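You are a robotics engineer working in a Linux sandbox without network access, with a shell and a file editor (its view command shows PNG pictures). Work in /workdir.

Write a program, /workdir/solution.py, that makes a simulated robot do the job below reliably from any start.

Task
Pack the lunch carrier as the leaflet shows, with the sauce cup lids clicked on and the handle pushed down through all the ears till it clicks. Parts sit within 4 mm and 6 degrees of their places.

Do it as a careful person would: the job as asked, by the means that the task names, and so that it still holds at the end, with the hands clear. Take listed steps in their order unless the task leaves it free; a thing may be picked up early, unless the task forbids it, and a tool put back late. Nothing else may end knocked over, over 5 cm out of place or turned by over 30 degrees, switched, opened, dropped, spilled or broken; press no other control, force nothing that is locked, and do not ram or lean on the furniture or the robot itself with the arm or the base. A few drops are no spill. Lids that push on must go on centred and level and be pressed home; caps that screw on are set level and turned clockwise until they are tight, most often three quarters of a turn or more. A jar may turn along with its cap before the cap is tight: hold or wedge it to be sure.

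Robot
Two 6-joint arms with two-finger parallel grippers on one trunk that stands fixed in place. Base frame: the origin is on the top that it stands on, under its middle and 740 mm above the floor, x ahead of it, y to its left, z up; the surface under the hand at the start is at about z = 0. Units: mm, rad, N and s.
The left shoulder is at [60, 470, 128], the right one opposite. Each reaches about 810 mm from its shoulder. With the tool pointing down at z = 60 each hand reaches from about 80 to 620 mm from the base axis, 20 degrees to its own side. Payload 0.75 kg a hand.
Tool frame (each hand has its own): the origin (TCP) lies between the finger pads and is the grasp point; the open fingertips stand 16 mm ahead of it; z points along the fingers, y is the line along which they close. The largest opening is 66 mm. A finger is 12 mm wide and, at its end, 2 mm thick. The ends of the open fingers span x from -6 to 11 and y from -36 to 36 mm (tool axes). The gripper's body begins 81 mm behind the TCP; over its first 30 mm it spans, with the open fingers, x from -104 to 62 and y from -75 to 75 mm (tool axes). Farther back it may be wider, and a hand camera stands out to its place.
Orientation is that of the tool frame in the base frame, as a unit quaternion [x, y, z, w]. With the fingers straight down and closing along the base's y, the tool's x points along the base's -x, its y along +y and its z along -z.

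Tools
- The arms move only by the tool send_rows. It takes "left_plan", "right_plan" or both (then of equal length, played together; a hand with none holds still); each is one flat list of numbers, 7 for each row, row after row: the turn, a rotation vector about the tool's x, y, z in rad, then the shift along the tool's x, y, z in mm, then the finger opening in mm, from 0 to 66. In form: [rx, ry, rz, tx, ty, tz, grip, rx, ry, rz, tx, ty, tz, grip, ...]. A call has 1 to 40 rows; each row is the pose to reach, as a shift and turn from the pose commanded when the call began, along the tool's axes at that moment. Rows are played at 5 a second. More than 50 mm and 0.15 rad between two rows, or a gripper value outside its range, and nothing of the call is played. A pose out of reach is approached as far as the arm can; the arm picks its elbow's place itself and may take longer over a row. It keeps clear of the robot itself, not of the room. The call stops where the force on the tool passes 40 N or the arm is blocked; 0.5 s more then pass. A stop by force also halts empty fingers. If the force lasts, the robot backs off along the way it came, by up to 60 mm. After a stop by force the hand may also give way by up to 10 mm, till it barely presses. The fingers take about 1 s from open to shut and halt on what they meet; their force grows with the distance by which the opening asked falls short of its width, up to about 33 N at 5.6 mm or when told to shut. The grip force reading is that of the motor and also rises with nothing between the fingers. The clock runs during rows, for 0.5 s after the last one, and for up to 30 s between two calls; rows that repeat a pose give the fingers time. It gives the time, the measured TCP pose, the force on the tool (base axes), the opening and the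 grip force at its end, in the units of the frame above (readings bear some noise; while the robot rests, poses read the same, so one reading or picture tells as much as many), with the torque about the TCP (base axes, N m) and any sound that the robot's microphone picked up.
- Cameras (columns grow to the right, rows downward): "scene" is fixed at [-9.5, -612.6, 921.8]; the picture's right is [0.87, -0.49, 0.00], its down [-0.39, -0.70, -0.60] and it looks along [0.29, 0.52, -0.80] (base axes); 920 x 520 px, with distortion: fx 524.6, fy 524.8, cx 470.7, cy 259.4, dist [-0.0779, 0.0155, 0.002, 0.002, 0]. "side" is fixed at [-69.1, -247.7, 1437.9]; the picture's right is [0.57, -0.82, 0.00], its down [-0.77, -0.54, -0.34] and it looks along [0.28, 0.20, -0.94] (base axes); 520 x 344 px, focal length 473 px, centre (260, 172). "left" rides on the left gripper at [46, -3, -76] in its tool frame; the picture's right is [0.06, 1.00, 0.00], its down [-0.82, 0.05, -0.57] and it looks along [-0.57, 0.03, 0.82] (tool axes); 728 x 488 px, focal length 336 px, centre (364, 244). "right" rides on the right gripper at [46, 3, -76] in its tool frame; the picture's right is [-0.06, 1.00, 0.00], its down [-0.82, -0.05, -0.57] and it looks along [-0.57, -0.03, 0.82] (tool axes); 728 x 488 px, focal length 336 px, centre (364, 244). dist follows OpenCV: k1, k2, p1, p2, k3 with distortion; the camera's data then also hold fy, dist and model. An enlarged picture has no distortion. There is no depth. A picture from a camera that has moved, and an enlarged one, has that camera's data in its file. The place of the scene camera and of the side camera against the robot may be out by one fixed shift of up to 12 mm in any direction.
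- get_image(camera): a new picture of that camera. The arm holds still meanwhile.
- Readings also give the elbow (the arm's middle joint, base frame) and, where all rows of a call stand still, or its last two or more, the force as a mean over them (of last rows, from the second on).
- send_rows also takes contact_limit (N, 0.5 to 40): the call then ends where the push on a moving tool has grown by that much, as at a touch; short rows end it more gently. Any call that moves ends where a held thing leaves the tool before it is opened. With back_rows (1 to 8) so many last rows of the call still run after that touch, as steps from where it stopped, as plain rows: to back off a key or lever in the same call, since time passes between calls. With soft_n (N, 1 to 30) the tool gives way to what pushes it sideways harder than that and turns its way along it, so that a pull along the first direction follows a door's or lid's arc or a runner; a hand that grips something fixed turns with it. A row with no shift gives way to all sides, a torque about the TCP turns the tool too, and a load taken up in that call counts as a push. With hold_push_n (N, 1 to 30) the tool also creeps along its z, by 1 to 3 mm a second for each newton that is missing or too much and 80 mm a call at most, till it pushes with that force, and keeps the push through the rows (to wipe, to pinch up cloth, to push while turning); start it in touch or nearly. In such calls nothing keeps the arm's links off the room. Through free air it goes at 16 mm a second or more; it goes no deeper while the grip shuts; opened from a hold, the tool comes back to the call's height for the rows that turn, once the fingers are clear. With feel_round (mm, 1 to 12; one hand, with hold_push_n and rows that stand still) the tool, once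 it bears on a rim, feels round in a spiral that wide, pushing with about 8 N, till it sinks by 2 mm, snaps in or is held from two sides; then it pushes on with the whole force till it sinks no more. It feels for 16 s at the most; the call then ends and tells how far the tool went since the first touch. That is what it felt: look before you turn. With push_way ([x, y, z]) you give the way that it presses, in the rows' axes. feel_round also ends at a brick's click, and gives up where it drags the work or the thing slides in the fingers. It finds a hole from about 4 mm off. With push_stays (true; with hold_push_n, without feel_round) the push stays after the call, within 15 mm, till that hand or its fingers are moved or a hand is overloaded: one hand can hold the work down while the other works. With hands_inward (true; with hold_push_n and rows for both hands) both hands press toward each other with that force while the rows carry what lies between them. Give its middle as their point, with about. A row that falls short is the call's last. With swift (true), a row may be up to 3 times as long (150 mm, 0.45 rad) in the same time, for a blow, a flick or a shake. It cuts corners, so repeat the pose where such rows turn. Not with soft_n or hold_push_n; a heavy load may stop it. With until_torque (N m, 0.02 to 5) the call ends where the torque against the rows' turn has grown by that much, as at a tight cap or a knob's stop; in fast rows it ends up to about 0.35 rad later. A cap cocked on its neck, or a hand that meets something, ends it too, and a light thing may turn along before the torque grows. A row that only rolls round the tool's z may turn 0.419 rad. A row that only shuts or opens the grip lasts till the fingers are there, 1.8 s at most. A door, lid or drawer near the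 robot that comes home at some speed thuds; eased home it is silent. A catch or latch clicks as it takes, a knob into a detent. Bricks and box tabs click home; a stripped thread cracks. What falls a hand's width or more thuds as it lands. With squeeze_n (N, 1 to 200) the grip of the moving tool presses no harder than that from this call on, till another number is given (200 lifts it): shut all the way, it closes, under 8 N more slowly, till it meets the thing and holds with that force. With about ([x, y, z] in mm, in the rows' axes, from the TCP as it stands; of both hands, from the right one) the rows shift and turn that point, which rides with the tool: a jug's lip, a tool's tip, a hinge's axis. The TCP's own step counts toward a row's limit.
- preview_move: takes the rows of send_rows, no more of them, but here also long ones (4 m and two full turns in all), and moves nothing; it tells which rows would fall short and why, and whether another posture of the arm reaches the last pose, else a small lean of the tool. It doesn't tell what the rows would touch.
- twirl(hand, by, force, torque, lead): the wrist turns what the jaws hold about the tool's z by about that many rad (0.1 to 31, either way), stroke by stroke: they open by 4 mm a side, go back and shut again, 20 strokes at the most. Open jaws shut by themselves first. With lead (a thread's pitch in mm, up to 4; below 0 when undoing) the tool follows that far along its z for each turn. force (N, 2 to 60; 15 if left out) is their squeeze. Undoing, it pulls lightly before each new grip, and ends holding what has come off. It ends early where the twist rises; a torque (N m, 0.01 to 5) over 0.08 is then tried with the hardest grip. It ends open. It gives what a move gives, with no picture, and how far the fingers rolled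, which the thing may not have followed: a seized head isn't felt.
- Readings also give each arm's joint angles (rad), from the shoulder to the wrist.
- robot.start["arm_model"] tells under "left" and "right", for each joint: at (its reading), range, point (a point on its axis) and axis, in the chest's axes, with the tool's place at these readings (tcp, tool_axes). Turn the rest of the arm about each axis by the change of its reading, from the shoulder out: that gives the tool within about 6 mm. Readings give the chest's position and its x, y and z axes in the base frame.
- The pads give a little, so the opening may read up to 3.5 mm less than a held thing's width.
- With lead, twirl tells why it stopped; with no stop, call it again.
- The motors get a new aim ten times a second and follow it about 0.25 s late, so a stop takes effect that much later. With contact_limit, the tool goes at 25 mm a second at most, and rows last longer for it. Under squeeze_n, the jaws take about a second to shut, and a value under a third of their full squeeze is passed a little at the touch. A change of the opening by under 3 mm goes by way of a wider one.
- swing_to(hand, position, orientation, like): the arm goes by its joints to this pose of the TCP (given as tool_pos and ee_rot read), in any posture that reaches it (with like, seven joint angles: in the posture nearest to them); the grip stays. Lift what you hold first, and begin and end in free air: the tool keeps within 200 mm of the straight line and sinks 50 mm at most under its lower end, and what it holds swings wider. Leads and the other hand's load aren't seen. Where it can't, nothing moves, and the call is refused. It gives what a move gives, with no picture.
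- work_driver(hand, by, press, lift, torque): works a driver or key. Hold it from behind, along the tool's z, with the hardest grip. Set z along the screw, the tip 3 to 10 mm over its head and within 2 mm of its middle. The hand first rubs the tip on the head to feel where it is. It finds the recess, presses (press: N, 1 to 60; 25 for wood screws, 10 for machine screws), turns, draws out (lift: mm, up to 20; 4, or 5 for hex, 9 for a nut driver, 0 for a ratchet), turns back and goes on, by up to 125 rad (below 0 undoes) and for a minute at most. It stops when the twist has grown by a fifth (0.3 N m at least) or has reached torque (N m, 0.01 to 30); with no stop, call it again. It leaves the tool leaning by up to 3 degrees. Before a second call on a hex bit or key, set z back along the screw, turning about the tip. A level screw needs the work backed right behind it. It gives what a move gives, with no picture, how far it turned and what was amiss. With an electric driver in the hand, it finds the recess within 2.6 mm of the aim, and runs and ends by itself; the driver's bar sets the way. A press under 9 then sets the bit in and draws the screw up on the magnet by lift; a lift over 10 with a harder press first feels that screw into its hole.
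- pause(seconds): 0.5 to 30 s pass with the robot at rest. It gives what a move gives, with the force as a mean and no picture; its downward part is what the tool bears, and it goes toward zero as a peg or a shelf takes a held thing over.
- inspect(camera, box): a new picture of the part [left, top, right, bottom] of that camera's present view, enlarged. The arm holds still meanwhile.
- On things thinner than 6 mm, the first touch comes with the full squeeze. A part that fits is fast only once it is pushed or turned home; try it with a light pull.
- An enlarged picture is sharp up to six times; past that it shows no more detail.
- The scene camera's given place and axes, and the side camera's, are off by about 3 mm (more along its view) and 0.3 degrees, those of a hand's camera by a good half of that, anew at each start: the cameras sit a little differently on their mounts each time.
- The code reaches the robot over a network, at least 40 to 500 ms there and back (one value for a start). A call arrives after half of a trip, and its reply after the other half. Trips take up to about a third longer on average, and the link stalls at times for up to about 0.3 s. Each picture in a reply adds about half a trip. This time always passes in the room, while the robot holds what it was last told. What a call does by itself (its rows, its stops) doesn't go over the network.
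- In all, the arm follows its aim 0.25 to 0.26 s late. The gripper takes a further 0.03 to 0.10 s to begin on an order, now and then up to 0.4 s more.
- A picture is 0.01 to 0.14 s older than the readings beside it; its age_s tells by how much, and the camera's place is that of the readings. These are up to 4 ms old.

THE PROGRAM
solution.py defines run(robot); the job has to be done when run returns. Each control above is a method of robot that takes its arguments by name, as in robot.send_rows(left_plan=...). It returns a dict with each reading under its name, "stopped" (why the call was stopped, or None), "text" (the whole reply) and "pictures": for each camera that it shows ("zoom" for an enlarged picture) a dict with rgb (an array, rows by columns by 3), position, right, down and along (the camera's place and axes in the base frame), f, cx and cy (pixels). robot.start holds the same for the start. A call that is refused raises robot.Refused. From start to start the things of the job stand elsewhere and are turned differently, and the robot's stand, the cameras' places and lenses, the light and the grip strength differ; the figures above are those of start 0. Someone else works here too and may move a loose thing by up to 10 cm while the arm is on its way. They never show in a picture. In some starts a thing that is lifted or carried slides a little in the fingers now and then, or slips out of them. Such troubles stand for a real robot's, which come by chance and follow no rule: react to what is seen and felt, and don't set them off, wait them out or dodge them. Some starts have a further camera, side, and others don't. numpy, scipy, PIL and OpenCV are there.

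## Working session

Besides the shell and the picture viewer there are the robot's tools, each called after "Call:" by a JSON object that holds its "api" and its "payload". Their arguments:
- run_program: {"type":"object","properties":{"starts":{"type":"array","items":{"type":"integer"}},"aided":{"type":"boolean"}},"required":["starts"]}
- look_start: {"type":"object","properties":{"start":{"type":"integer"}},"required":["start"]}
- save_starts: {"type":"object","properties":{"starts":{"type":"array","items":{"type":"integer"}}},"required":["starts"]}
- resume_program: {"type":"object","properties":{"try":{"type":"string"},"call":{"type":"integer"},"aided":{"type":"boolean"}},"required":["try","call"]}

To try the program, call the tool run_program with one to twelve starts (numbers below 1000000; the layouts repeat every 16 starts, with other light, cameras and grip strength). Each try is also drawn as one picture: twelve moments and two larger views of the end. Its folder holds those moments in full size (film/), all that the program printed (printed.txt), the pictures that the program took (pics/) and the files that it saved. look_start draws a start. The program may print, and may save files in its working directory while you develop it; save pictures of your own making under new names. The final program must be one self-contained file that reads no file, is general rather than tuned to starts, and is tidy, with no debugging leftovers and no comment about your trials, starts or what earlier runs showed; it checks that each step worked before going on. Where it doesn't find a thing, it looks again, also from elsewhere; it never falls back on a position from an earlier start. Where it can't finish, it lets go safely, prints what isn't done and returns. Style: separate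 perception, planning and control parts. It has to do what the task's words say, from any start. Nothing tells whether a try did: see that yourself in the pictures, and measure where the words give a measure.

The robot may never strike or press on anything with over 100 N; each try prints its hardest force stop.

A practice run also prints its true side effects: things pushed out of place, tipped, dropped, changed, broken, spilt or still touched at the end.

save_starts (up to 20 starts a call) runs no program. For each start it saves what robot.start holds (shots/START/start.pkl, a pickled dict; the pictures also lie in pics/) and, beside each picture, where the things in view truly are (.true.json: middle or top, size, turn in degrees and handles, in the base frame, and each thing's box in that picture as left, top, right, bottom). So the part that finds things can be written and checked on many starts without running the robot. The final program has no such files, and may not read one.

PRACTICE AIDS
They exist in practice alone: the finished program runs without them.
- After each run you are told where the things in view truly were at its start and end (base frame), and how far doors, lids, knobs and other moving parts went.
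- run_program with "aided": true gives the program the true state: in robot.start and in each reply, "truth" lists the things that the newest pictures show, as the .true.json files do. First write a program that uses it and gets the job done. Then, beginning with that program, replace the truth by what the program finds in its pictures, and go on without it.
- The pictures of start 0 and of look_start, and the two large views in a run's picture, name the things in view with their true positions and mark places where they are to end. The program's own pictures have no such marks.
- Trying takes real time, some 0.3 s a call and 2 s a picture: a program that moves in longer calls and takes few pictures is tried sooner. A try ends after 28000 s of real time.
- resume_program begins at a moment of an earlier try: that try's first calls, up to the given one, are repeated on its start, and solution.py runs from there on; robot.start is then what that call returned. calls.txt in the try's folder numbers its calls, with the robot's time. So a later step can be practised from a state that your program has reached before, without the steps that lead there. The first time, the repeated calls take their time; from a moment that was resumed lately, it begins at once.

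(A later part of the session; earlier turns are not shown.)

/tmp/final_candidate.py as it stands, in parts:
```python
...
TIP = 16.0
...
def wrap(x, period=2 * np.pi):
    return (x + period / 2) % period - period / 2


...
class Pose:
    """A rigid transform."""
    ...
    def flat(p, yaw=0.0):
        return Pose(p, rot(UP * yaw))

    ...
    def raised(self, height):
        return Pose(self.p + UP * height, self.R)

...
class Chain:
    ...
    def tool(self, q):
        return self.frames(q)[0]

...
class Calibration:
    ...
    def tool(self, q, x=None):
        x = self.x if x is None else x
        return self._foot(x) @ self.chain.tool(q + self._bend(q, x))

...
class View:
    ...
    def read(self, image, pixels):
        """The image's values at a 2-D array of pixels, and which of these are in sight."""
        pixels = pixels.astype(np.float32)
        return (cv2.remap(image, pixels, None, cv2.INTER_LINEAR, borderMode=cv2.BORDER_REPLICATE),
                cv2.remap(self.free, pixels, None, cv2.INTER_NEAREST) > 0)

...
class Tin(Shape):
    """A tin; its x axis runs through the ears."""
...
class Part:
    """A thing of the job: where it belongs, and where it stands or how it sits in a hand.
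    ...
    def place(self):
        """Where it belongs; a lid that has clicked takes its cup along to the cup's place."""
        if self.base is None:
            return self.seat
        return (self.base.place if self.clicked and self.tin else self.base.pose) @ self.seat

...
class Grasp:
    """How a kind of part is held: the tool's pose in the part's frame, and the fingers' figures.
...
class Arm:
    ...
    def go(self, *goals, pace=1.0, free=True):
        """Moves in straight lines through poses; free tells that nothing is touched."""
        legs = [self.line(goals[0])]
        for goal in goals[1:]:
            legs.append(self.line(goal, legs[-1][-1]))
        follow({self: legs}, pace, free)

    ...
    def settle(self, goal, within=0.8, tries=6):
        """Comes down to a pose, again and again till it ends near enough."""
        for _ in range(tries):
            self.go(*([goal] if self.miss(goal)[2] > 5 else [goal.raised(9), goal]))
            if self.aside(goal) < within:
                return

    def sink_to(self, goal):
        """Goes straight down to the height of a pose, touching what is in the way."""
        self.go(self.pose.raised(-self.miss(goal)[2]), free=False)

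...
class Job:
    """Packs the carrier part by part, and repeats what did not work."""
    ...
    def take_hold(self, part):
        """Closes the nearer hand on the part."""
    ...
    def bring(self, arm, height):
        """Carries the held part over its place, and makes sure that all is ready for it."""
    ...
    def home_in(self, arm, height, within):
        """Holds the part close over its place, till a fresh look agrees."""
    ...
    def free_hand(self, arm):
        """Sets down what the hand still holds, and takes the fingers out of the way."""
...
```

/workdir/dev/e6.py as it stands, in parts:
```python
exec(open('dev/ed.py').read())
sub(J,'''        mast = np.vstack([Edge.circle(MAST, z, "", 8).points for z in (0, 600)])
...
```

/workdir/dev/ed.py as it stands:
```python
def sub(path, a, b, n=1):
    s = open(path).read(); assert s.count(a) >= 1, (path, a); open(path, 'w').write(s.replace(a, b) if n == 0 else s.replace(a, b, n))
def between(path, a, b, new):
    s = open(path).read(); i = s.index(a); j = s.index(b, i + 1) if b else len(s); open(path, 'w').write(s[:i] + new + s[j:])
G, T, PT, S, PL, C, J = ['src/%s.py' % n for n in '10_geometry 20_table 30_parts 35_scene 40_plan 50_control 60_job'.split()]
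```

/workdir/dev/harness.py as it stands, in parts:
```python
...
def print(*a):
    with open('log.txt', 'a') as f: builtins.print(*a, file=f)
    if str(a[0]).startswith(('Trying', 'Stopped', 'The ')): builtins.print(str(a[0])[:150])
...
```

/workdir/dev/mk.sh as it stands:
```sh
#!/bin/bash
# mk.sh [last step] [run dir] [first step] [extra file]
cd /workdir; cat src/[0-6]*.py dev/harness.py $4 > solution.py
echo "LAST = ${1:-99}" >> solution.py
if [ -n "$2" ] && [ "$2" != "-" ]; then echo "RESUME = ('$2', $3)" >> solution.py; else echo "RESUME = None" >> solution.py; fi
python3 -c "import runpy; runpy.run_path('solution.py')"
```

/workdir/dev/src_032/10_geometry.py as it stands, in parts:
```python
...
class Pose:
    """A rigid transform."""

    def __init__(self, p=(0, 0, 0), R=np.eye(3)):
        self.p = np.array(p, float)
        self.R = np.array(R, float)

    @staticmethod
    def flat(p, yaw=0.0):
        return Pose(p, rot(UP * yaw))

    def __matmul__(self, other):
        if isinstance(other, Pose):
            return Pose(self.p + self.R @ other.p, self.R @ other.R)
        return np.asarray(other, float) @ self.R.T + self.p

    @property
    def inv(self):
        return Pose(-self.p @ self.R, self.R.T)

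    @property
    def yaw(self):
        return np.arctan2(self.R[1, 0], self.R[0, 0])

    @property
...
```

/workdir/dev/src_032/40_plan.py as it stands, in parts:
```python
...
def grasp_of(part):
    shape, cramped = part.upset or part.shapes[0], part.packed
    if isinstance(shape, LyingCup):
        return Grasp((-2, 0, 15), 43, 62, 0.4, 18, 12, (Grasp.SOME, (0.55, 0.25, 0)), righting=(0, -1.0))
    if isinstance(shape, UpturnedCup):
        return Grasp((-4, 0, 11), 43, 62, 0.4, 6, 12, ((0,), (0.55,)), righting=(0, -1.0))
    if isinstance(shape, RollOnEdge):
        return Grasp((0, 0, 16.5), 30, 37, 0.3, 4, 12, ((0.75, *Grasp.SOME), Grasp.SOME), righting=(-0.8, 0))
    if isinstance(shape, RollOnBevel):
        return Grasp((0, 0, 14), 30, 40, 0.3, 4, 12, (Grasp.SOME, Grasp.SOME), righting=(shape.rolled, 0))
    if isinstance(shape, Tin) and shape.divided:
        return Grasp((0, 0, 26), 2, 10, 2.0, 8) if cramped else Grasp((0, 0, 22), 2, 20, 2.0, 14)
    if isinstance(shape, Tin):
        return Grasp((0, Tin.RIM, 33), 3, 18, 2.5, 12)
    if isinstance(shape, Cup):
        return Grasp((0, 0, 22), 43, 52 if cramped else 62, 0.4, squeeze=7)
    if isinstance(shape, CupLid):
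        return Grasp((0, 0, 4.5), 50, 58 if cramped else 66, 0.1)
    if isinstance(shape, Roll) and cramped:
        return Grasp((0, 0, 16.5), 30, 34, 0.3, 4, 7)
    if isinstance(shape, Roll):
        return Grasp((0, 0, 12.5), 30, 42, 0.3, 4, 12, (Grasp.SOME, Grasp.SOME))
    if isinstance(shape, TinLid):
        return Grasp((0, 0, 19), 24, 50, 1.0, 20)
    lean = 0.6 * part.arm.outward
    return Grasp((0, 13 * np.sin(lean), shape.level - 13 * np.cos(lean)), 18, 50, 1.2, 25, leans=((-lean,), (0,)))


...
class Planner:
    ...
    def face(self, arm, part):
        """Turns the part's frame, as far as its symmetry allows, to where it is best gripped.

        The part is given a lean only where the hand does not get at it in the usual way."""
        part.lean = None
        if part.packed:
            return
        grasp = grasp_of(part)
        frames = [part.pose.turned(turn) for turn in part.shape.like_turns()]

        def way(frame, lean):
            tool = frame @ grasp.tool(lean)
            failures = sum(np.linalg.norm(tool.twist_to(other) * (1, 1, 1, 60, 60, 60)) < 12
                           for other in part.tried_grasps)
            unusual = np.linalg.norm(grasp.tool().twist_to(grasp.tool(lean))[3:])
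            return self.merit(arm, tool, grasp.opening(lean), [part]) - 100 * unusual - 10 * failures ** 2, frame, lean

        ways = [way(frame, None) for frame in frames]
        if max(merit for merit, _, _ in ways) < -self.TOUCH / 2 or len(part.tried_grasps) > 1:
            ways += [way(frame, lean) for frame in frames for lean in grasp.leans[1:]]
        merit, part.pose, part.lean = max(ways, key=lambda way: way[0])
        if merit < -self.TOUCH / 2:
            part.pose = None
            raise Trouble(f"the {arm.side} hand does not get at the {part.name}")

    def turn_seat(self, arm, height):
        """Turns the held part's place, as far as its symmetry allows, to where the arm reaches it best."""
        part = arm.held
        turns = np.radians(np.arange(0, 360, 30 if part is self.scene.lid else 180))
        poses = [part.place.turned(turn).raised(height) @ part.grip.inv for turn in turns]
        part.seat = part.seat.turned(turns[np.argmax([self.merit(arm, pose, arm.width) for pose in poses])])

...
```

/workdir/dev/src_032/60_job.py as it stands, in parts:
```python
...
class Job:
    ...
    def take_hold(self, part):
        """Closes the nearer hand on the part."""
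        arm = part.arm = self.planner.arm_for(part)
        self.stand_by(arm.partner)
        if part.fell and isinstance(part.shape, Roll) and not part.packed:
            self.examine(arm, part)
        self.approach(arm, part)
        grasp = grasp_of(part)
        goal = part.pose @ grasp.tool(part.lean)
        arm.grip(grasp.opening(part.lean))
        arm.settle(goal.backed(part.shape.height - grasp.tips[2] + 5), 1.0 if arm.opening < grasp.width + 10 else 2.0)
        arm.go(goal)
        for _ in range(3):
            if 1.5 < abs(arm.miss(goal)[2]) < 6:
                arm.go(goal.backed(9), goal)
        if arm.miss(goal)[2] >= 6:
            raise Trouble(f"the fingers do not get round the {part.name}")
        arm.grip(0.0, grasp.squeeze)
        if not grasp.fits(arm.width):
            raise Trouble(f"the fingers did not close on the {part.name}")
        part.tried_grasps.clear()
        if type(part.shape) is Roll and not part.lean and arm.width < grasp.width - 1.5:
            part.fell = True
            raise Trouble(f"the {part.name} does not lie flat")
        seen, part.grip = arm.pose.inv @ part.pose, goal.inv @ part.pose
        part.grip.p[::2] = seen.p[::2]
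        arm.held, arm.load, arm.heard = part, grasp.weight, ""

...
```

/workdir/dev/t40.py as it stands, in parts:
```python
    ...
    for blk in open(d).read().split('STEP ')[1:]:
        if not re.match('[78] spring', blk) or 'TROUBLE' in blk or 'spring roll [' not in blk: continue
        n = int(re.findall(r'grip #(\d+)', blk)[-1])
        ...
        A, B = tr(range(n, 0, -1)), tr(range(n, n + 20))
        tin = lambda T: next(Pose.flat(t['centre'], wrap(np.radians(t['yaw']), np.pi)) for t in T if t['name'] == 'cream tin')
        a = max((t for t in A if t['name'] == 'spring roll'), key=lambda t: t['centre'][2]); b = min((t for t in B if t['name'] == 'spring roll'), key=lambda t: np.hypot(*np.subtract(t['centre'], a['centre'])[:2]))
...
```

```bash
cd /workdir && cat > /tmp/e.py <<'E'
exec(open('dev/ed.py').read())
sub(PL, '''    def turn_seat(self, arm, height):''', '''    @staticmethod
    def grasp_pose(part):
        """The tool's pose for the grasp. In a tin both fingers keep to the roll's side of the divider."""
        pose = part.pose
        if isinstance(part.shape, PackedRoll):
            across = (part.tin.pose.inv @ pose.p)[1]
            pose = Pose(pose.p + part.tin.pose.R[:, 1] * np.sign(across) * max(24.5 - abs(across), 0), pose.R)
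        return pose @ grasp_of(part).tool(part.lean)

    def turn_seat(self, arm, height):''')
sub(J, '''        grasp = grasp_of(part)
        goal = part.pose @ grasp.tool(part.lean)
''', '''        grasp, goal = grasp_of(part), self.planner.grasp_pose(part)
''')
sub(J, '''arm.pose.inv @ part.pose, goal.inv @ part.pose''', '''arm.pose.inv @ part.pose, grasp.tool(part.lean).inv''')
sub(PL, '''Grasp((0, 0, 16.5), 30, 34, 0.3, 4, 7)''', '''Grasp((0, 0, 16.5), 28, 34, 0.3, 4, 7)''')
E
python3 /tmp/e.py; cat > dev/x4.py <<'E'
# fixture: one roll put into the stacked cream tin again and again, with several release heights
VARIANTS = [(14.5, 9, 0.6), (15, 12, 0.6), (12.5, 5, 0), (14.5, 9, 0.6), (15, 12, 0.6), (12.5, -2, -6.5)]; V = [VARIANTS[0]]
_grasp_of = grasp_of
def grasp_of(part):
    g = _grasp_of(part)
    if type(part.shape) is Roll: g.tips[2] = V[0][0]
    return g
def put_in(self, arm):
    part = arm.held
    self.bring(arm, 65); arm.settle(arm.goal.raised(48), 2.0)
    tips = (part.tin.pose.inv @ arm.goal @ (0, 0, TIP))[2]; height = Tin.DIVIDER - V[0][1] - tips
    self.home_in(arm, max(height + 9, Tin.DIVIDER - tips), 1.0); arm.sink_to(arm.goal.raised(height)); self.rel = part.place.inv @ arm.pose @ part.grip
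Job.put_in = put_in
_pack = Job.pack
def rel(job):
    T = SPY.truth; c = next(t for t in T if t['name'] == 'cream tin'); B = Pose.flat(c['centre'], np.radians(c['yaw'])); r = min((t for t in T if t['name'] == 'spring roll'), key=lambda t: np.linalg.norm(B.inv @ t['centre']))
    p = B.inv @ r['centre']; part = job.scene.in_order[6]; s = part.tin.pose.inv @ part.pose; t = part.tin.place.inv @ part.tin.pose
    return 'true %.1f %.1f %d %d seen %.1f %.1f %.1f tin %.1f %.1f %d' % (p[0], abs(p[1]) - 24, np.degrees(wrap(np.radians(r['yaw']) - B.yaw, np.pi)), r['tilt'], s.p[0], abs(s.p[1]) - 24, np.degrees(wrap(s.yaw, np.pi)), np.hypot(*t.p[:2]), np.degrees(wrap(t.yaw, np.pi)), c['tilt'])
def pack(job, _):
    sc = job.scene; teal, cream, _ = sc.tins; part = sc.in_order[6]
    if not teal.packed: job.round = 0; job.first = int(teal.pose.p[0] * 100); return _pack(job, teal)
    if not cream.done:
        for p in sc.in_order[1:5]: p.skip = True
        return _pack(job, cream)
    if part.packed:
        print('OUT', rel(job)); job.take_hold(part); arm = part.arm; print('GOT', arm.width); arm.go(arm.pose.raised(70)); part.packed = False; part.tries = 0
        part.pose = job.home; job.free_hand(arm); return
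    if job.round == 9: raise Enough
    if job.round == 0: job.home = part.pose
    V[0] = VARIANTS[(job.round + job.first) % 6]; side = 1 if job.first // 6 % 2 else -1; job.round += 1
    part.seat = Pose.flat((0, side * (24 + V[0][2]), Tin.FLOOR), 0); job.take_hold(part)
    if not part.lean and not part.upset: job.home = part.pose
    _pack(job, part)
    if part.packed: print('PUT', *V[0], side, 'rel %.1f %.1f %.1f' % tuple(job.rel.p), rel(job))
Job.pack = pack
_done = Part.done
Part.done = property(lambda s: getattr(s, 'skip', False) or _done.fget(s))
E
dev/mk.sh 99 - 0 dev/x4.py && echo ok
```

```text
ok
```

Call:
{"api": "run_program", "payload": {"starts": [42027,23,48,42,35,40], "aided": true}}

```text
start 42027: the program ran to its end; ended at 1189 s after 631 calls; force stops 0; side effects: none; picture: runs/035_start42027/film.png
truly, at the start (base frame, mm): teal tin middle [224.0, -47.0, 26.0], turned 86.0 degrees; cream tin middle [125.0, 151.0, 26.0], turned 38.0 degrees; yellow tin middle [433.0, 53.0, 26.0], turned -95.0 degrees; tin lid middle [384.0, -466.0, 17.0], turned 59.0 degrees; sauce cup middle [308.0, 148.0, 16.0], turned 49.0 degrees; spring roll middle [110.0, -262.0, 13.0], turned -19.0 degrees; sauce cup middle [286.0, 415.0, 16.0], turned 162.0 degrees; spring roll middle [257.0, -235.0, 17.0], turned 162.0 degrees; sauce cup lid middle [141.0, 327.0, 6.0], turned 55.0 degrees; sauce cup lid middle [428.0, 277.0, 6.0], turned 45.0 degrees; carrier handle middle [457.0, -171.0, 107.0], turned -95.0 degrees; square dish middle [274.0, -265.0, 4.0], turned -69.0 degrees; leaflet middle [655.0, 118.0, 133.0], turned -95.0 degrees
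truly, at the end (base frame, mm): teal tin middle [200.0, 5.0, 26.0], turned -18.0 degrees; cream tin middle [200.0, 5.0, 72.0], turned -19.0 degrees; yellow tin middle [433.0, 53.0, 26.0], turned -95.0 degrees; tin lid middle [384.0, -467.0, 17.0], turned 59.0 degrees; sauce cup middle [308.0, 148.0, 16.0], turned 49.0 degrees; spring roll middle [110.0, -262.0, 13.0], turned -19.0 degrees; sauce cup middle [286.0, 415.0, 16.0], turned 162.0 degrees; spring roll middle [279.0, -389.0, 13.0], turned 132.0 degrees; sauce cup lid middle [141.0, 327.0, 6.0], turned 55.0 degrees; sauce cup lid middle [428.0, 277.0, 6.0], turned 45.0 degrees; carrier handle middle [457.0, -171.0, 107.0], turned -95.0 degrees; square dish middle [274.0, -265.0, 4.0], turned -69.0 degrees; handle holder middle [460.0, -171.0, 25.0], turned -95.0 degrees
Trying again: stopped in row 19 (right hand): the held thing left the tool; the commanded pose is now the measured one
Trying again: the fingers do not get round the spring roll
Trying again: stopped in row 9 (right hand): the held thing left the tool; the commanded pose is now the measured one
Trying again: the spring roll does not lie flat
sur 1 2 7 8 rec sur 7 8 7 7 rec 7 7 7 8 7 8 7 rec sur 7 rec 7 7 | calls 631 real 1412

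start 23: the program ran to its end; ended at 1059 s after 562 calls; force stops 0; side effects: none; picture: runs/035_start23/film.png
truly, at the start (base frame, mm): teal tin middle [181.0, -75.0, 26.0], turned -28.0 degrees; cream tin middle [163.0, 140.0, 26.0], turned -172.0 degrees; yellow tin middle [379.0, 122.0, 26.0], turned -89.0 degrees; tin lid middle [536.0, -386.0, 17.0], turned 61.0 degrees; sauce cup middle [316.0, 261.0, 16.0], turned -121.0 degrees; spring roll middle [82.0, -263.0, 13.0], turned -4.0 degrees; sauce cup middle [479.0, 290.0, 16.0], turned 86.0 degrees; spring roll middle [277.0, -279.0, 17.0], turned -41.0 degrees; sauce cup lid middle [400.0, 293.0, 6.0], turned -108.0 degrees; sauce cup lid middle [202.0, 343.0, 6.0], turned -83.0 degrees; carrier handle middle [425.0, -159.0, 107.0], turned -88.0 degrees; square dish middle [278.0, -259.0, 4.0], turned -82.0 degrees; leaflet middle [660.0, 143.0, 133.0], turned -92.0 degrees
truly, at the end (base frame, mm): teal tin middle [193.0, -24.0, 26.0], turned -17.0 degrees; cream tin middle [193.0, -24.0, 72.0], turned 162.0 degrees; yellow tin middle [379.0, 122.0, 26.0], turned -89.0 degrees; tin lid middle [536.0, -386.0, 17.0], turned 61.0 degrees; sauce cup middle [316.0, 261.0, 16.0], turned -121.0 degrees; spring roll middle [82.0, -263.0, 13.0], turned -4.0 degrees; sauce cup middle [479.0, 290.0, 16.0], turned 86.0 degrees; spring roll middle [268.0, -279.0, 17.0], turned -38.0 degrees; sauce cup lid middle [400.0, 293.0, 6.0], turned -108.0 degrees; sauce cup lid middle [202.0, 343.0, 6.0], turned -83.0 degrees; carrier handle middle [425.0, -159.0, 107.0], turned -88.0 degrees; square dish middle [278.0, -258.0, 4.0], turned -82.0 degrees; handle holder middle [428.0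, -159.0, 25.0], turned -88.0 degrees
sur 1 2 7 8 7 8 7 7 7 8 7 8 7 8 7 8 7 8 7 8 7 | calls 562 real 1367

start 48: the program ran to its end; ended at 1093 s after 594 calls; force stops 0; side effects: none; picture: runs/035_start48/film.png
truly, at the start (base frame, mm): teal tin middle [260.0, -72.0, 26.0], turned -88.0 degrees; cream tin middle [165.0, 95.0, 26.0], turned -6.0 degrees; yellow tin middle [456.0, 54.0, 26.0], turned 3.0 degrees; tin lid middle [348.0, -469.0, 17.0], turned 148.0 degrees; sauce cup middle [366.0, 218.0, 16.0], turned -105.0 degrees; spring roll middle [118.0, -153.0, 13.0], turned -95.0 degrees; sauce cup middle [269.0, 288.0, 16.0], turned -45.0 degrees; spring roll middle [353.0, -212.0, 13.0], turned -100.0 degrees; sauce cup lid middle [400.0, 394.0, 6.0], turned 11.0 degrees; sauce cup lid middle [497.0, 193.0, 6.0], turned 117.0 degrees; carrier handle middle [446.0, -195.0, 107.0], turned -82.0 degrees; square dish middle [257.0, -245.0, 4.0], turned -90.0 degrees; leaflet middle [665.0, 182.0, 133.0], turned -87.0 degrees; handle holder middle [449.0, -195.0, 25.0], turned -82.0 degrees
truly, at the end (base frame, mm): teal tin middle [259.0, -16.0, 26.0], turned -25.0 degrees; cream tin middle [258.0, -17.0, 72.0], turned -26.0 degrees; yellow tin middle [456.0, 54.0, 26.0], turned 3.0 degrees; tin lid middle [348.0, -469.0, 17.0], turned 148.0 degrees; sauce cup middle [366.0, 218.0, 16.0], turned -105.0 degrees; spring roll middle [118.0, -153.0, 13.0], turned -95.0 degrees; sauce cup middle [269.0, 288.0, 16.0], turned -45.0 degrees; spring roll middle [352.0, -125.0, 13.0], turned -98.0 degrees; sauce cup lid middle [400.0, 394.0, 6.0], turned 11.0 degrees; sauce cup lid middle [497.0, 193.0, 6.0], turned 117.0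 degrees; carrier handle middle [454.0, -195.0, 107.0], turned -82.0 degrees; handle holder middle [449.0, -195.0, 25.0], turned -82.0 degrees; square dish middle [257.0, -245.0, 4.0], turned -90.0 degrees; leaflet middle [665.0, 182.0, 133.0], turned -87.0 degrees
Trying again: the spring roll does not lie flat
Trying again: stopped in row 5 (right hand): the held thing left the tool; the commanded pose is now the measured one
Trying again: the spring roll is not to be seen
sur 1 2 7 8 7 7 7 rec 7 8 7 rec sur 7 rec sur 7 8 7 8 7 8 7 | calls 594 real 1381

start 42: the program ran to its end; ended at 1065 s after 565 calls; force stops 0; side effects: none; picture: runs/035_start42/film.png
truly, at the start (base frame, mm): teal tin middle [281.0, -92.0, 26.0], turned -88.0 degrees; cream tin middle [248.0, 104.0, 26.0], turned -73.0 degrees; yellow tin middle [462.0, 57.0, 26.0], turned -98.0 degrees; tin lid middle [415.0, -412.0, 17.0], turned -140.0 degrees; sauce cup middle [413.0, 385.0, 16.0], turned -165.0 degrees; spring roll middle [147.0, -240.0, 13.0], turned 104.0 degrees; sauce cup middle [266.0, 434.0, 16.0], turned -130.0 degrees; spring roll middle [123.0, -130.0, 13.0], turned -102.0 degrees; sauce cup lid middle [480.0, 251.0, 6.0], turned 153.0 degrees; sauce cup lid middle [355.0, 265.0, 6.0], turned -27.0 degrees; carrier handle middle [422.0, -169.0, 107.0], turned -75.0 degrees; square dish middle [257.0, -245.0, 4.0], turned -90.0 degrees; handle holder middle [424.0, -168.0, 25.0], turned -75.0 degrees; leaflet middle [662.0, 158.0, 133.0], turned -92.0 degrees
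truly, at the end (base frame, mm): teal tin middle [194.0, -29.0, 26.0], turned -16.0 degrees; cream tin middle [194.0, -30.0, 72.0], turned -15.0 degrees; yellow tin middle [462.0, 57.0, 26.0], turned -98.0 degrees; tin lid middle [415.0, -412.0, 17.0], turned -140.0 degrees; sauce cup middle [413.0, 385.0, 16.0], turned -165.0 degrees; spring roll middle [147.0, -240.0, 13.0], turned 104.0 degrees; sauce cup middle [266.0, 434.0, 16.0], turned -130.0 degrees; spring roll middle [117.0, -126.0, 13.0], turned -100.0 degrees; sauce cup lid middle [480.0, 251.0, 6.0], turned 153.0 degrees; sauce cup lid middle [355.0, 265.0, 6.0], turned -27.0 degrees; carrier handle middle [422.0, -169.0, 107.0], turned -75.0 degrees; square dish middle [257.0, -245.0, 4.0], turned -90.0 degrees; handle holder middle [424.0, -168.0, 25.0], turned -75.0 degrees
sur 1 2 7 8 7 8 7 7 7 8 7 7 7 8 7 8 7 7 7 8 7 | calls 565 real 1357

start 35: the program ran to its end; ended at 881 s after 419 calls; force stops 0; side effects: none; picture: runs/035_start35/film.png
truly, at the start (base frame, mm): teal tin middle [288.0, -77.0, 26.0], turned -90.0 degrees; cream tin middle [193.0, 148.0, 26.0], turned -69.0 degrees; yellow tin middle [432.0, 71.0, 26.0], turned -90.0 degrees; tin lid middle [466.0, -377.0, 17.0], turned 33.0 degrees; sauce cup middle [409.0, 285.0, 16.0], turned -136.0 degrees; spring roll middle [215.0, -376.0, 13.0], turned -176.0 degrees; sauce cup middle [327.0, 293.0, 16.0], turned 10.0 degrees; spring roll middle [142.0, -86.0, 13.0], turned 33.0 degrees; sauce cup lid middle [354.0, 199.0, 6.0], turned -111.0 degrees; sauce cup lid middle [233.0, 338.0, 6.0], turned -139.0 degrees; carrier handle middle [444.0, -175.0, 107.0], turned -82.0 degrees; handle holder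 middle [447.0, -175.0, 25.0], turned -82.0 degrees; square dish middle [257.0, -245.0, 4.0], turned -90.0 degrees; leaflet middle [638.0, 118.0, 133.0], turned -89.0 degrees
truly, at the end (base frame, mm): teal tin middle [301.0, -68.0, 26.0], turned -95.0 degrees; cream tin middle [193.0, 148.0, 26.0], turned -69.0 degrees; yellow tin middle [432.0, 71.0, 26.0], turned -90.0 degrees; tin lid middle [466.0, -377.0, 17.0], turned 33.0 degrees; sauce cup middle [409.0, 285.0, 16.0], turned -136.0 degrees; spring roll middle [215.0, -376.0, 13.0], turned -176.0 degrees; sauce cup middle [327.0, 293.0, 16.0], turned 10.0 degrees; spring roll middle [142.0, -86.0, 13.0], turned 33.0 degrees; sauce cup lid middle [354.0, 199.0, 6.0], turned -111.0 degrees; sauce cup lid middle [233.0, 338.0, 6.0], turned -139.0 degrees; carrier handle middle [444.0, -175.0, 107.0], turned -82.0 degrees; square dish middle [257.0, -245.0, 4.0], turned -90.0 degrees; handle holder middle [447.0, -175.0, 25.0], turned -82.0 degrees
Trying again: the place of the teal tin is not ready
Trying again: the place of the teal tin is not ready
Trying again: the place of the teal tin is not ready
Trying again: the place of the teal tin is not ready
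Trying again: the place of the teal tin is not ready
Trying again: the place of the teal tin is not ready
Trying again: the place of the teal tin is not ready
Trying again: the place of the teal tin is not ready
Trying again: the place of the teal tin is not ready
Trying again: the place of the teal tin is not ready
Trying again: the place of the teal tin is not ready
Trying again: the place of the teal tin is not ready
Trying again: the place of the teal tin is not ready
Trying again: the place of the teal tin is not ready
Stopped: stopped in row 10 (right hand): the held thing left the tool; the commanded pose is now the measured one. Not done: teal tin, sauce cup, sauc
sur 1 rec 1 rec 1 rec 1 rec 1 rec 1 rec 1 rec 1 rec 1 rec 1 rec 1 rec 1 rec 1 rec 1 rec 1 | calls 419 real 1140

start 40: the program ran to its end; ended at 991 s after 547 calls; force stops 0; side effects: none; picture: runs/035_start40/film.png
truly, at the start (base frame, mm): teal tin middle [163.0, -78.0, 26.0], turned 156.0 degrees; cream tin middle [151.0, 106.0, 26.0], turned -103.0 degrees; yellow tin middle [448.0, 121.0, 26.0], turned 131.0 degrees; tin lid middle [449.0, -334.0, 17.0], turned 93.0 degrees; sauce cup middle [166.0, 320.0, 16.0], turned -126.0 degrees; spring roll middle [96.0, -226.0, 13.0], turned -164.0 degrees; sauce cup middle [375.0, 315.0, 16.0], turned 108.0 degrees; spring roll middle [312.0, -260.0, 17.0], turned -70.0 degrees; sauce cup lid middle [474.0, 325.0, 6.0], turned -7.0 degrees; sauce cup lid middle [280.0, 204.0, 6.0], turned 168.0 degrees; carrier handle middle [483.0, -152.0, 107.0], turned -108.0 degrees; square dish middle [271.0, -252.0, 4.0], turned -89.0 degrees; leaflet middle [674.0, 203.0, 133.0], turned -91.0 degrees
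truly, at the end (base frame, mm): teal tin middle [255.0, -20.0, 26.0], turned -24.0 degrees; cream tin middle [255.0, -19.0, 72.0], turned -26.0 degrees; yellow tin middle [448.0, 121.0, 26.0], turned 131.0 degrees; tin lid middle [449.0, -334.0, 17.0], turned 93.0 degrees; sauce cup middle [166.0, 320.0, 16.0], turned -126.0 degrees; spring roll middle [96.0, -226.0, 13.0], turned -164.0 degrees; sauce cup middle [375.0, 315.0, 16.0], turned 108.0 degrees; spring roll middle [309.0, -250.0, 17.0], turned -67.0 degrees; sauce cup lid middle [474.0, 325.0, 6.0], turned -7.0 degrees; sauce cup lid middle [280.0, 204.0, 6.0], turned 168.0 degrees; carrier handle middle [483.0, -152.0, 107.0], turned -108.0 degrees; square dish middle [271.0, -252.0, 4.0], turned -89.0 degrees; handle holder middle [486.0, -152.0, 25.0], turned -108.0 degrees
sur 1 2 7 8 7 7 7 8 7 8 7 7 7 8 7 8 7 7 7 8 7 | calls 547 real 1292
```

```bash
cd /workdir && grep -H "^PUT" runs/035*/log.txt | sed 's/runs.035_start//; s/.log.txt:PUT//' | sort -k2,3 -s | column -t | tr -s ' '; grep -A3 "^PUT 12.5 -2" <(cat runs/035*/log.txt | grep -E "^PUT|^OUT|^GOT|^Trying") | grep -v "^PUT" | cut -c1-60 | tr '\n' '|'
```

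```text
OUT true -1.8 -6.6 0 0 seen 0.8 -7.0 -0.4 tin 1.1 0.1 0|GOT 30.1|--|OUT true 7.2 -6.3 -3 0 seen 4.5 -6.2 -3.0 tin 0.8 0.3 0|GOT 29.9|--|OUT true -0.8 -5.0 0 0 seen -1.0 -5.5 -0.3 tin 1.3 0.2 0|GOT 29.9|--|OUT true -5.7 -2.8 -2 0 seen -5.2 -4.0 -2.9 tin 1.3 0.2 0|GOT 29.9|--|OUT true -2.1 -3.5 0 138 seen -1.7 -3.8 -2.8 tin 1.2 0.3 0|Trying again: the fingers do not get round the spring roll|OUT true -1.8 -0.3 0 138 seen -1.2 -2.3 -3.1 tin 1.2 0.3 0|--|OUT true 0.8 -6.1 -1 0 seen -0.0 -5.7 -0.7 tin 0.1 0.1 0|GOT 30.0|--|OUT true 1.4 -5.7 0 0 seen 0.4 -5.6 -0.8 tin 0.1 0.1 0|GOT 30.0|bash: column: command not found
```

```bash
cd /workdir && ls runs | tail -12 && cut -c1-220 runs/035_start35/log.txt | head -60
```

```text
033_start75014
033_start76
033_start86018
033_start97025
034_start42027
034_start97025
035_start23
035_start35
035_start40
035_start42
035_start42027
035_start48
STEP survey after call 0 t=0 cpu 0
  TRUE teal tin [ 0.  0. 26.] yaw -0 tilt 0
  SEEN 
STEP 1 teal tin after call 33 t=49 cpu 19
   fit26 Tin v1 share 1.00 moved [-0.2  0.2  0. ] [ 0.  -0.  -0.1] -> [284.9 -93.3   0. ]
   go #40 miss [-0.5 -0.3 -0.7]
   fit27 Tin v1 share 1.00 moved [-0.1 -0.2 -0. ] [-0. -0.  0.] -> [284.8 -93.5   0. ]
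   fit28 Tin v2 share 1.00 moved [ 0.1  0.1 -0. ] [-0. -0.  0.] -> [284.9 -93.4   0. ]
   grip #43 right width 20.5 force 0.1
   go #44 miss [ 0.7  0.3 -0.7]
   go #45 miss [-0.  -2.2 -3.6]
   go #46 miss [0.8 1.2 1.7]
   go #47 miss [-0.2  0.3  0.5]
   grip #48 right width 1.3 force 32.8
   go #49 miss [-1.1 -0.9 -2.7] held [100.1 -57.   52.3] yaw 107.0 tilt [-0.1  0.4] F [1.8, -0.3, -7.9] 
   fit29 Tin v2 share 0.94 moved [-0.  -0.   0.4] [-0.  -0.2  0. ] -> [ 2.7 -0.  38.7]
   fit30 Tin v2 share 0.96 moved [ 0.7 -0.4 -0. ] [0. 0. 0.] -> [429.7  54.3   0.1]
   fit31 Tin v2 share 0.91 moved [ 0.2 -0.3  0. ] [-0.  -0.  -0.2] -> [190.6 131.5  -0. ]
   fit32 Handle v2 share 0.76 moved [ 0.2 -0.3 -0. ] [ 0.   0.  -0.1] -> [ 438.6 -192.5    9.9]
   fit33 TinLid v2 share 0.46 moved [ 1.2  3.4 -0. ] [0. 0. 0.] -> [ 463.5 -389.1    0. ]
   fit34 CupLid v2 share 0.88 moved [ 0.9 -0.9 -0. ] [-0. -0.  0.] -> [351.7 182.   -0. ]
   fit35 CupLid v2 share 1.00 moved [ 0.1  0.8 -0. ] [-0.  0.  0.] -> [230.2 322.5  -0. ]
   fit36 Cup v2 share 1.00 moved [-0.2  0.1  0. ] [-0. -0. -0.] -> [405.7 268.9   0. ]
   fit37 Cup v2 share 1.00 moved [-0.1  0.   0. ] [-0. -0. -0.] -> [324.2 277.    0. ]
   fit38 Roll v2 share 0.00 moved [0. 0. 0.] [0. 0. 0.] -> [ 211.5 -390.5    0. ]
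   fit39 Roll v2 share 0.00 moved [0. 0. 0.] [0. 0. 0.] -> [ 211.5 -390.5    0. ]
   fit40 Roll v2 share 0.21 moved [ 0.3 -1.1  0. ] [-0.   0.   0.3] -> [ 138.9 -102.3    0. ]
   fit41 Roll v2 share 0.21 moved [ 0.  -0.1  0. ] [-0.  0. -0.] -> [ 138.9 -102.4    0. ]
   TROUBLE ('the place of the teal tin is not ready',) ['advance', 'advance', 'pack', 'pack', 'stack', 'bring']
Trying again: the place of the teal tin is not ready
  TRUE teal tin [ 0.  0. 85.] yaw 0 tilt 0
  SEEN 
STEP recover after call 55 t=110 cpu 21
   go #57 miss [ 0.9 -0.2  1.1] held [-102.3   55.1   49.1] yaw -73.0 tilt [0.1 0.4] F [-0.4, 1.4, 2.8] 
   go #58 miss [-0.2 -0.2 -0.1] held [-102.1   55.4   39.2] yaw -73.0 tilt [0.1 0.3] F [0.2, 2.0, 2.8] 
   go #59 miss [ 0.4  0.3 -0.1] held [-102.4   54.9   29.4] yaw -73.0 tilt [0.1 0.4] F [0.1, 0.7, 1.9] 
   go #60 miss [ 0.2  0.3 -0. ] held [-102.5   54.6   19.7] yaw -73.0 tilt [0.1 0.3] F [-0.4, 0.7, 1.4] 
   go #61 miss [ 0.4  0.3 -0.4] held [-102.8   54.1    9.5] yaw -73.1 tilt [0.1 0.4] F [0.4, 2.1, 1.6] 
   go #62 miss [0.1 1.1 0.3] held [-102.5   53.     0.3] yaw -73.1 tilt [-0.1  0.5] F [0.7, 0.7, 1.4] 
   grip #63 right width 15.5 force 0.2
   go #64 miss [-1.8 -0.9 -1.7]
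  TRUE teal tin [ 0.  0. 85.] yaw 0 tilt 0
  SEEN 
STEP 1 teal tin after call 64 t=135 cpu 21
   fit42 Tin v1 share 1.00 moved [-0.4 -0.6  0. ] [ 0.  -0.  -0.1] -> [286.4 -91.9   0. ]
   go #68 miss [-0.1 -0.1 -0.7]
   fit43 Tin v1 share 1.00 moved [0.1 0.4 0. ] [ 0. -0.  0.] -> [286.5 -91.5   0. ]
   fit44 Tin v2 share 1.00 moved [-0.1 -0.3  0. ] [ 0. -0. -0.] -> [286.4 -91.8   0. ]
   grip #71 right width 19.5 force 0.0
   go #72 miss [1.3 0.  0.1]
   go #73 miss [-0.4  0.1 -0.3]
   grip #74 right width 1.3 force 33.0
   go #75 miss [-0.  -0.  -0.6] held [105.3 -53.7  54.4] yaw 106.0 tilt [0.2 0.3] F [0.8, 0.4, -7.1] 
   fit45 Tin v2 share 0.88 moved [-0.6  0.   0.2] [0.1 0.3 0. ] -> [ 2.8  0.  37.5]
   fit46 Tin v2 share 1.00 moved [ 0.2 -0.7 -0. ] [0. 0. 0.] -> [429.9  53.6   0.1]
   fit47 Tin v2 share 0.92 moved [-0.2 -0.2  0. ] [-0.  -0.  -0.1] -> [190.4 131.3  -0. ]
   fit48 Handle v2 share 0.73 moved [-0.1 -0.3 -0. ] [ 0.   0.  -0.5] -> [ 438.2 -192.5    9.9]
   fit49 TinLid v2 share 0.46 moved [-0.3 -1.2  0. ] [0. 0. 0.] -> [ 463.2 -390.3    0. ]
   fit50 CupLid v2 share 0.88 moved [-0.  -0.3 -0. ] [-0. -0.  0.] -> [351.7 181.7  -0. ]
   fit51 CupLid v2 share 1.00 moved [ 0.  -0.1 -0. ] [-0.  0.  0.] -> [230.2 322.4  -0. ]
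```

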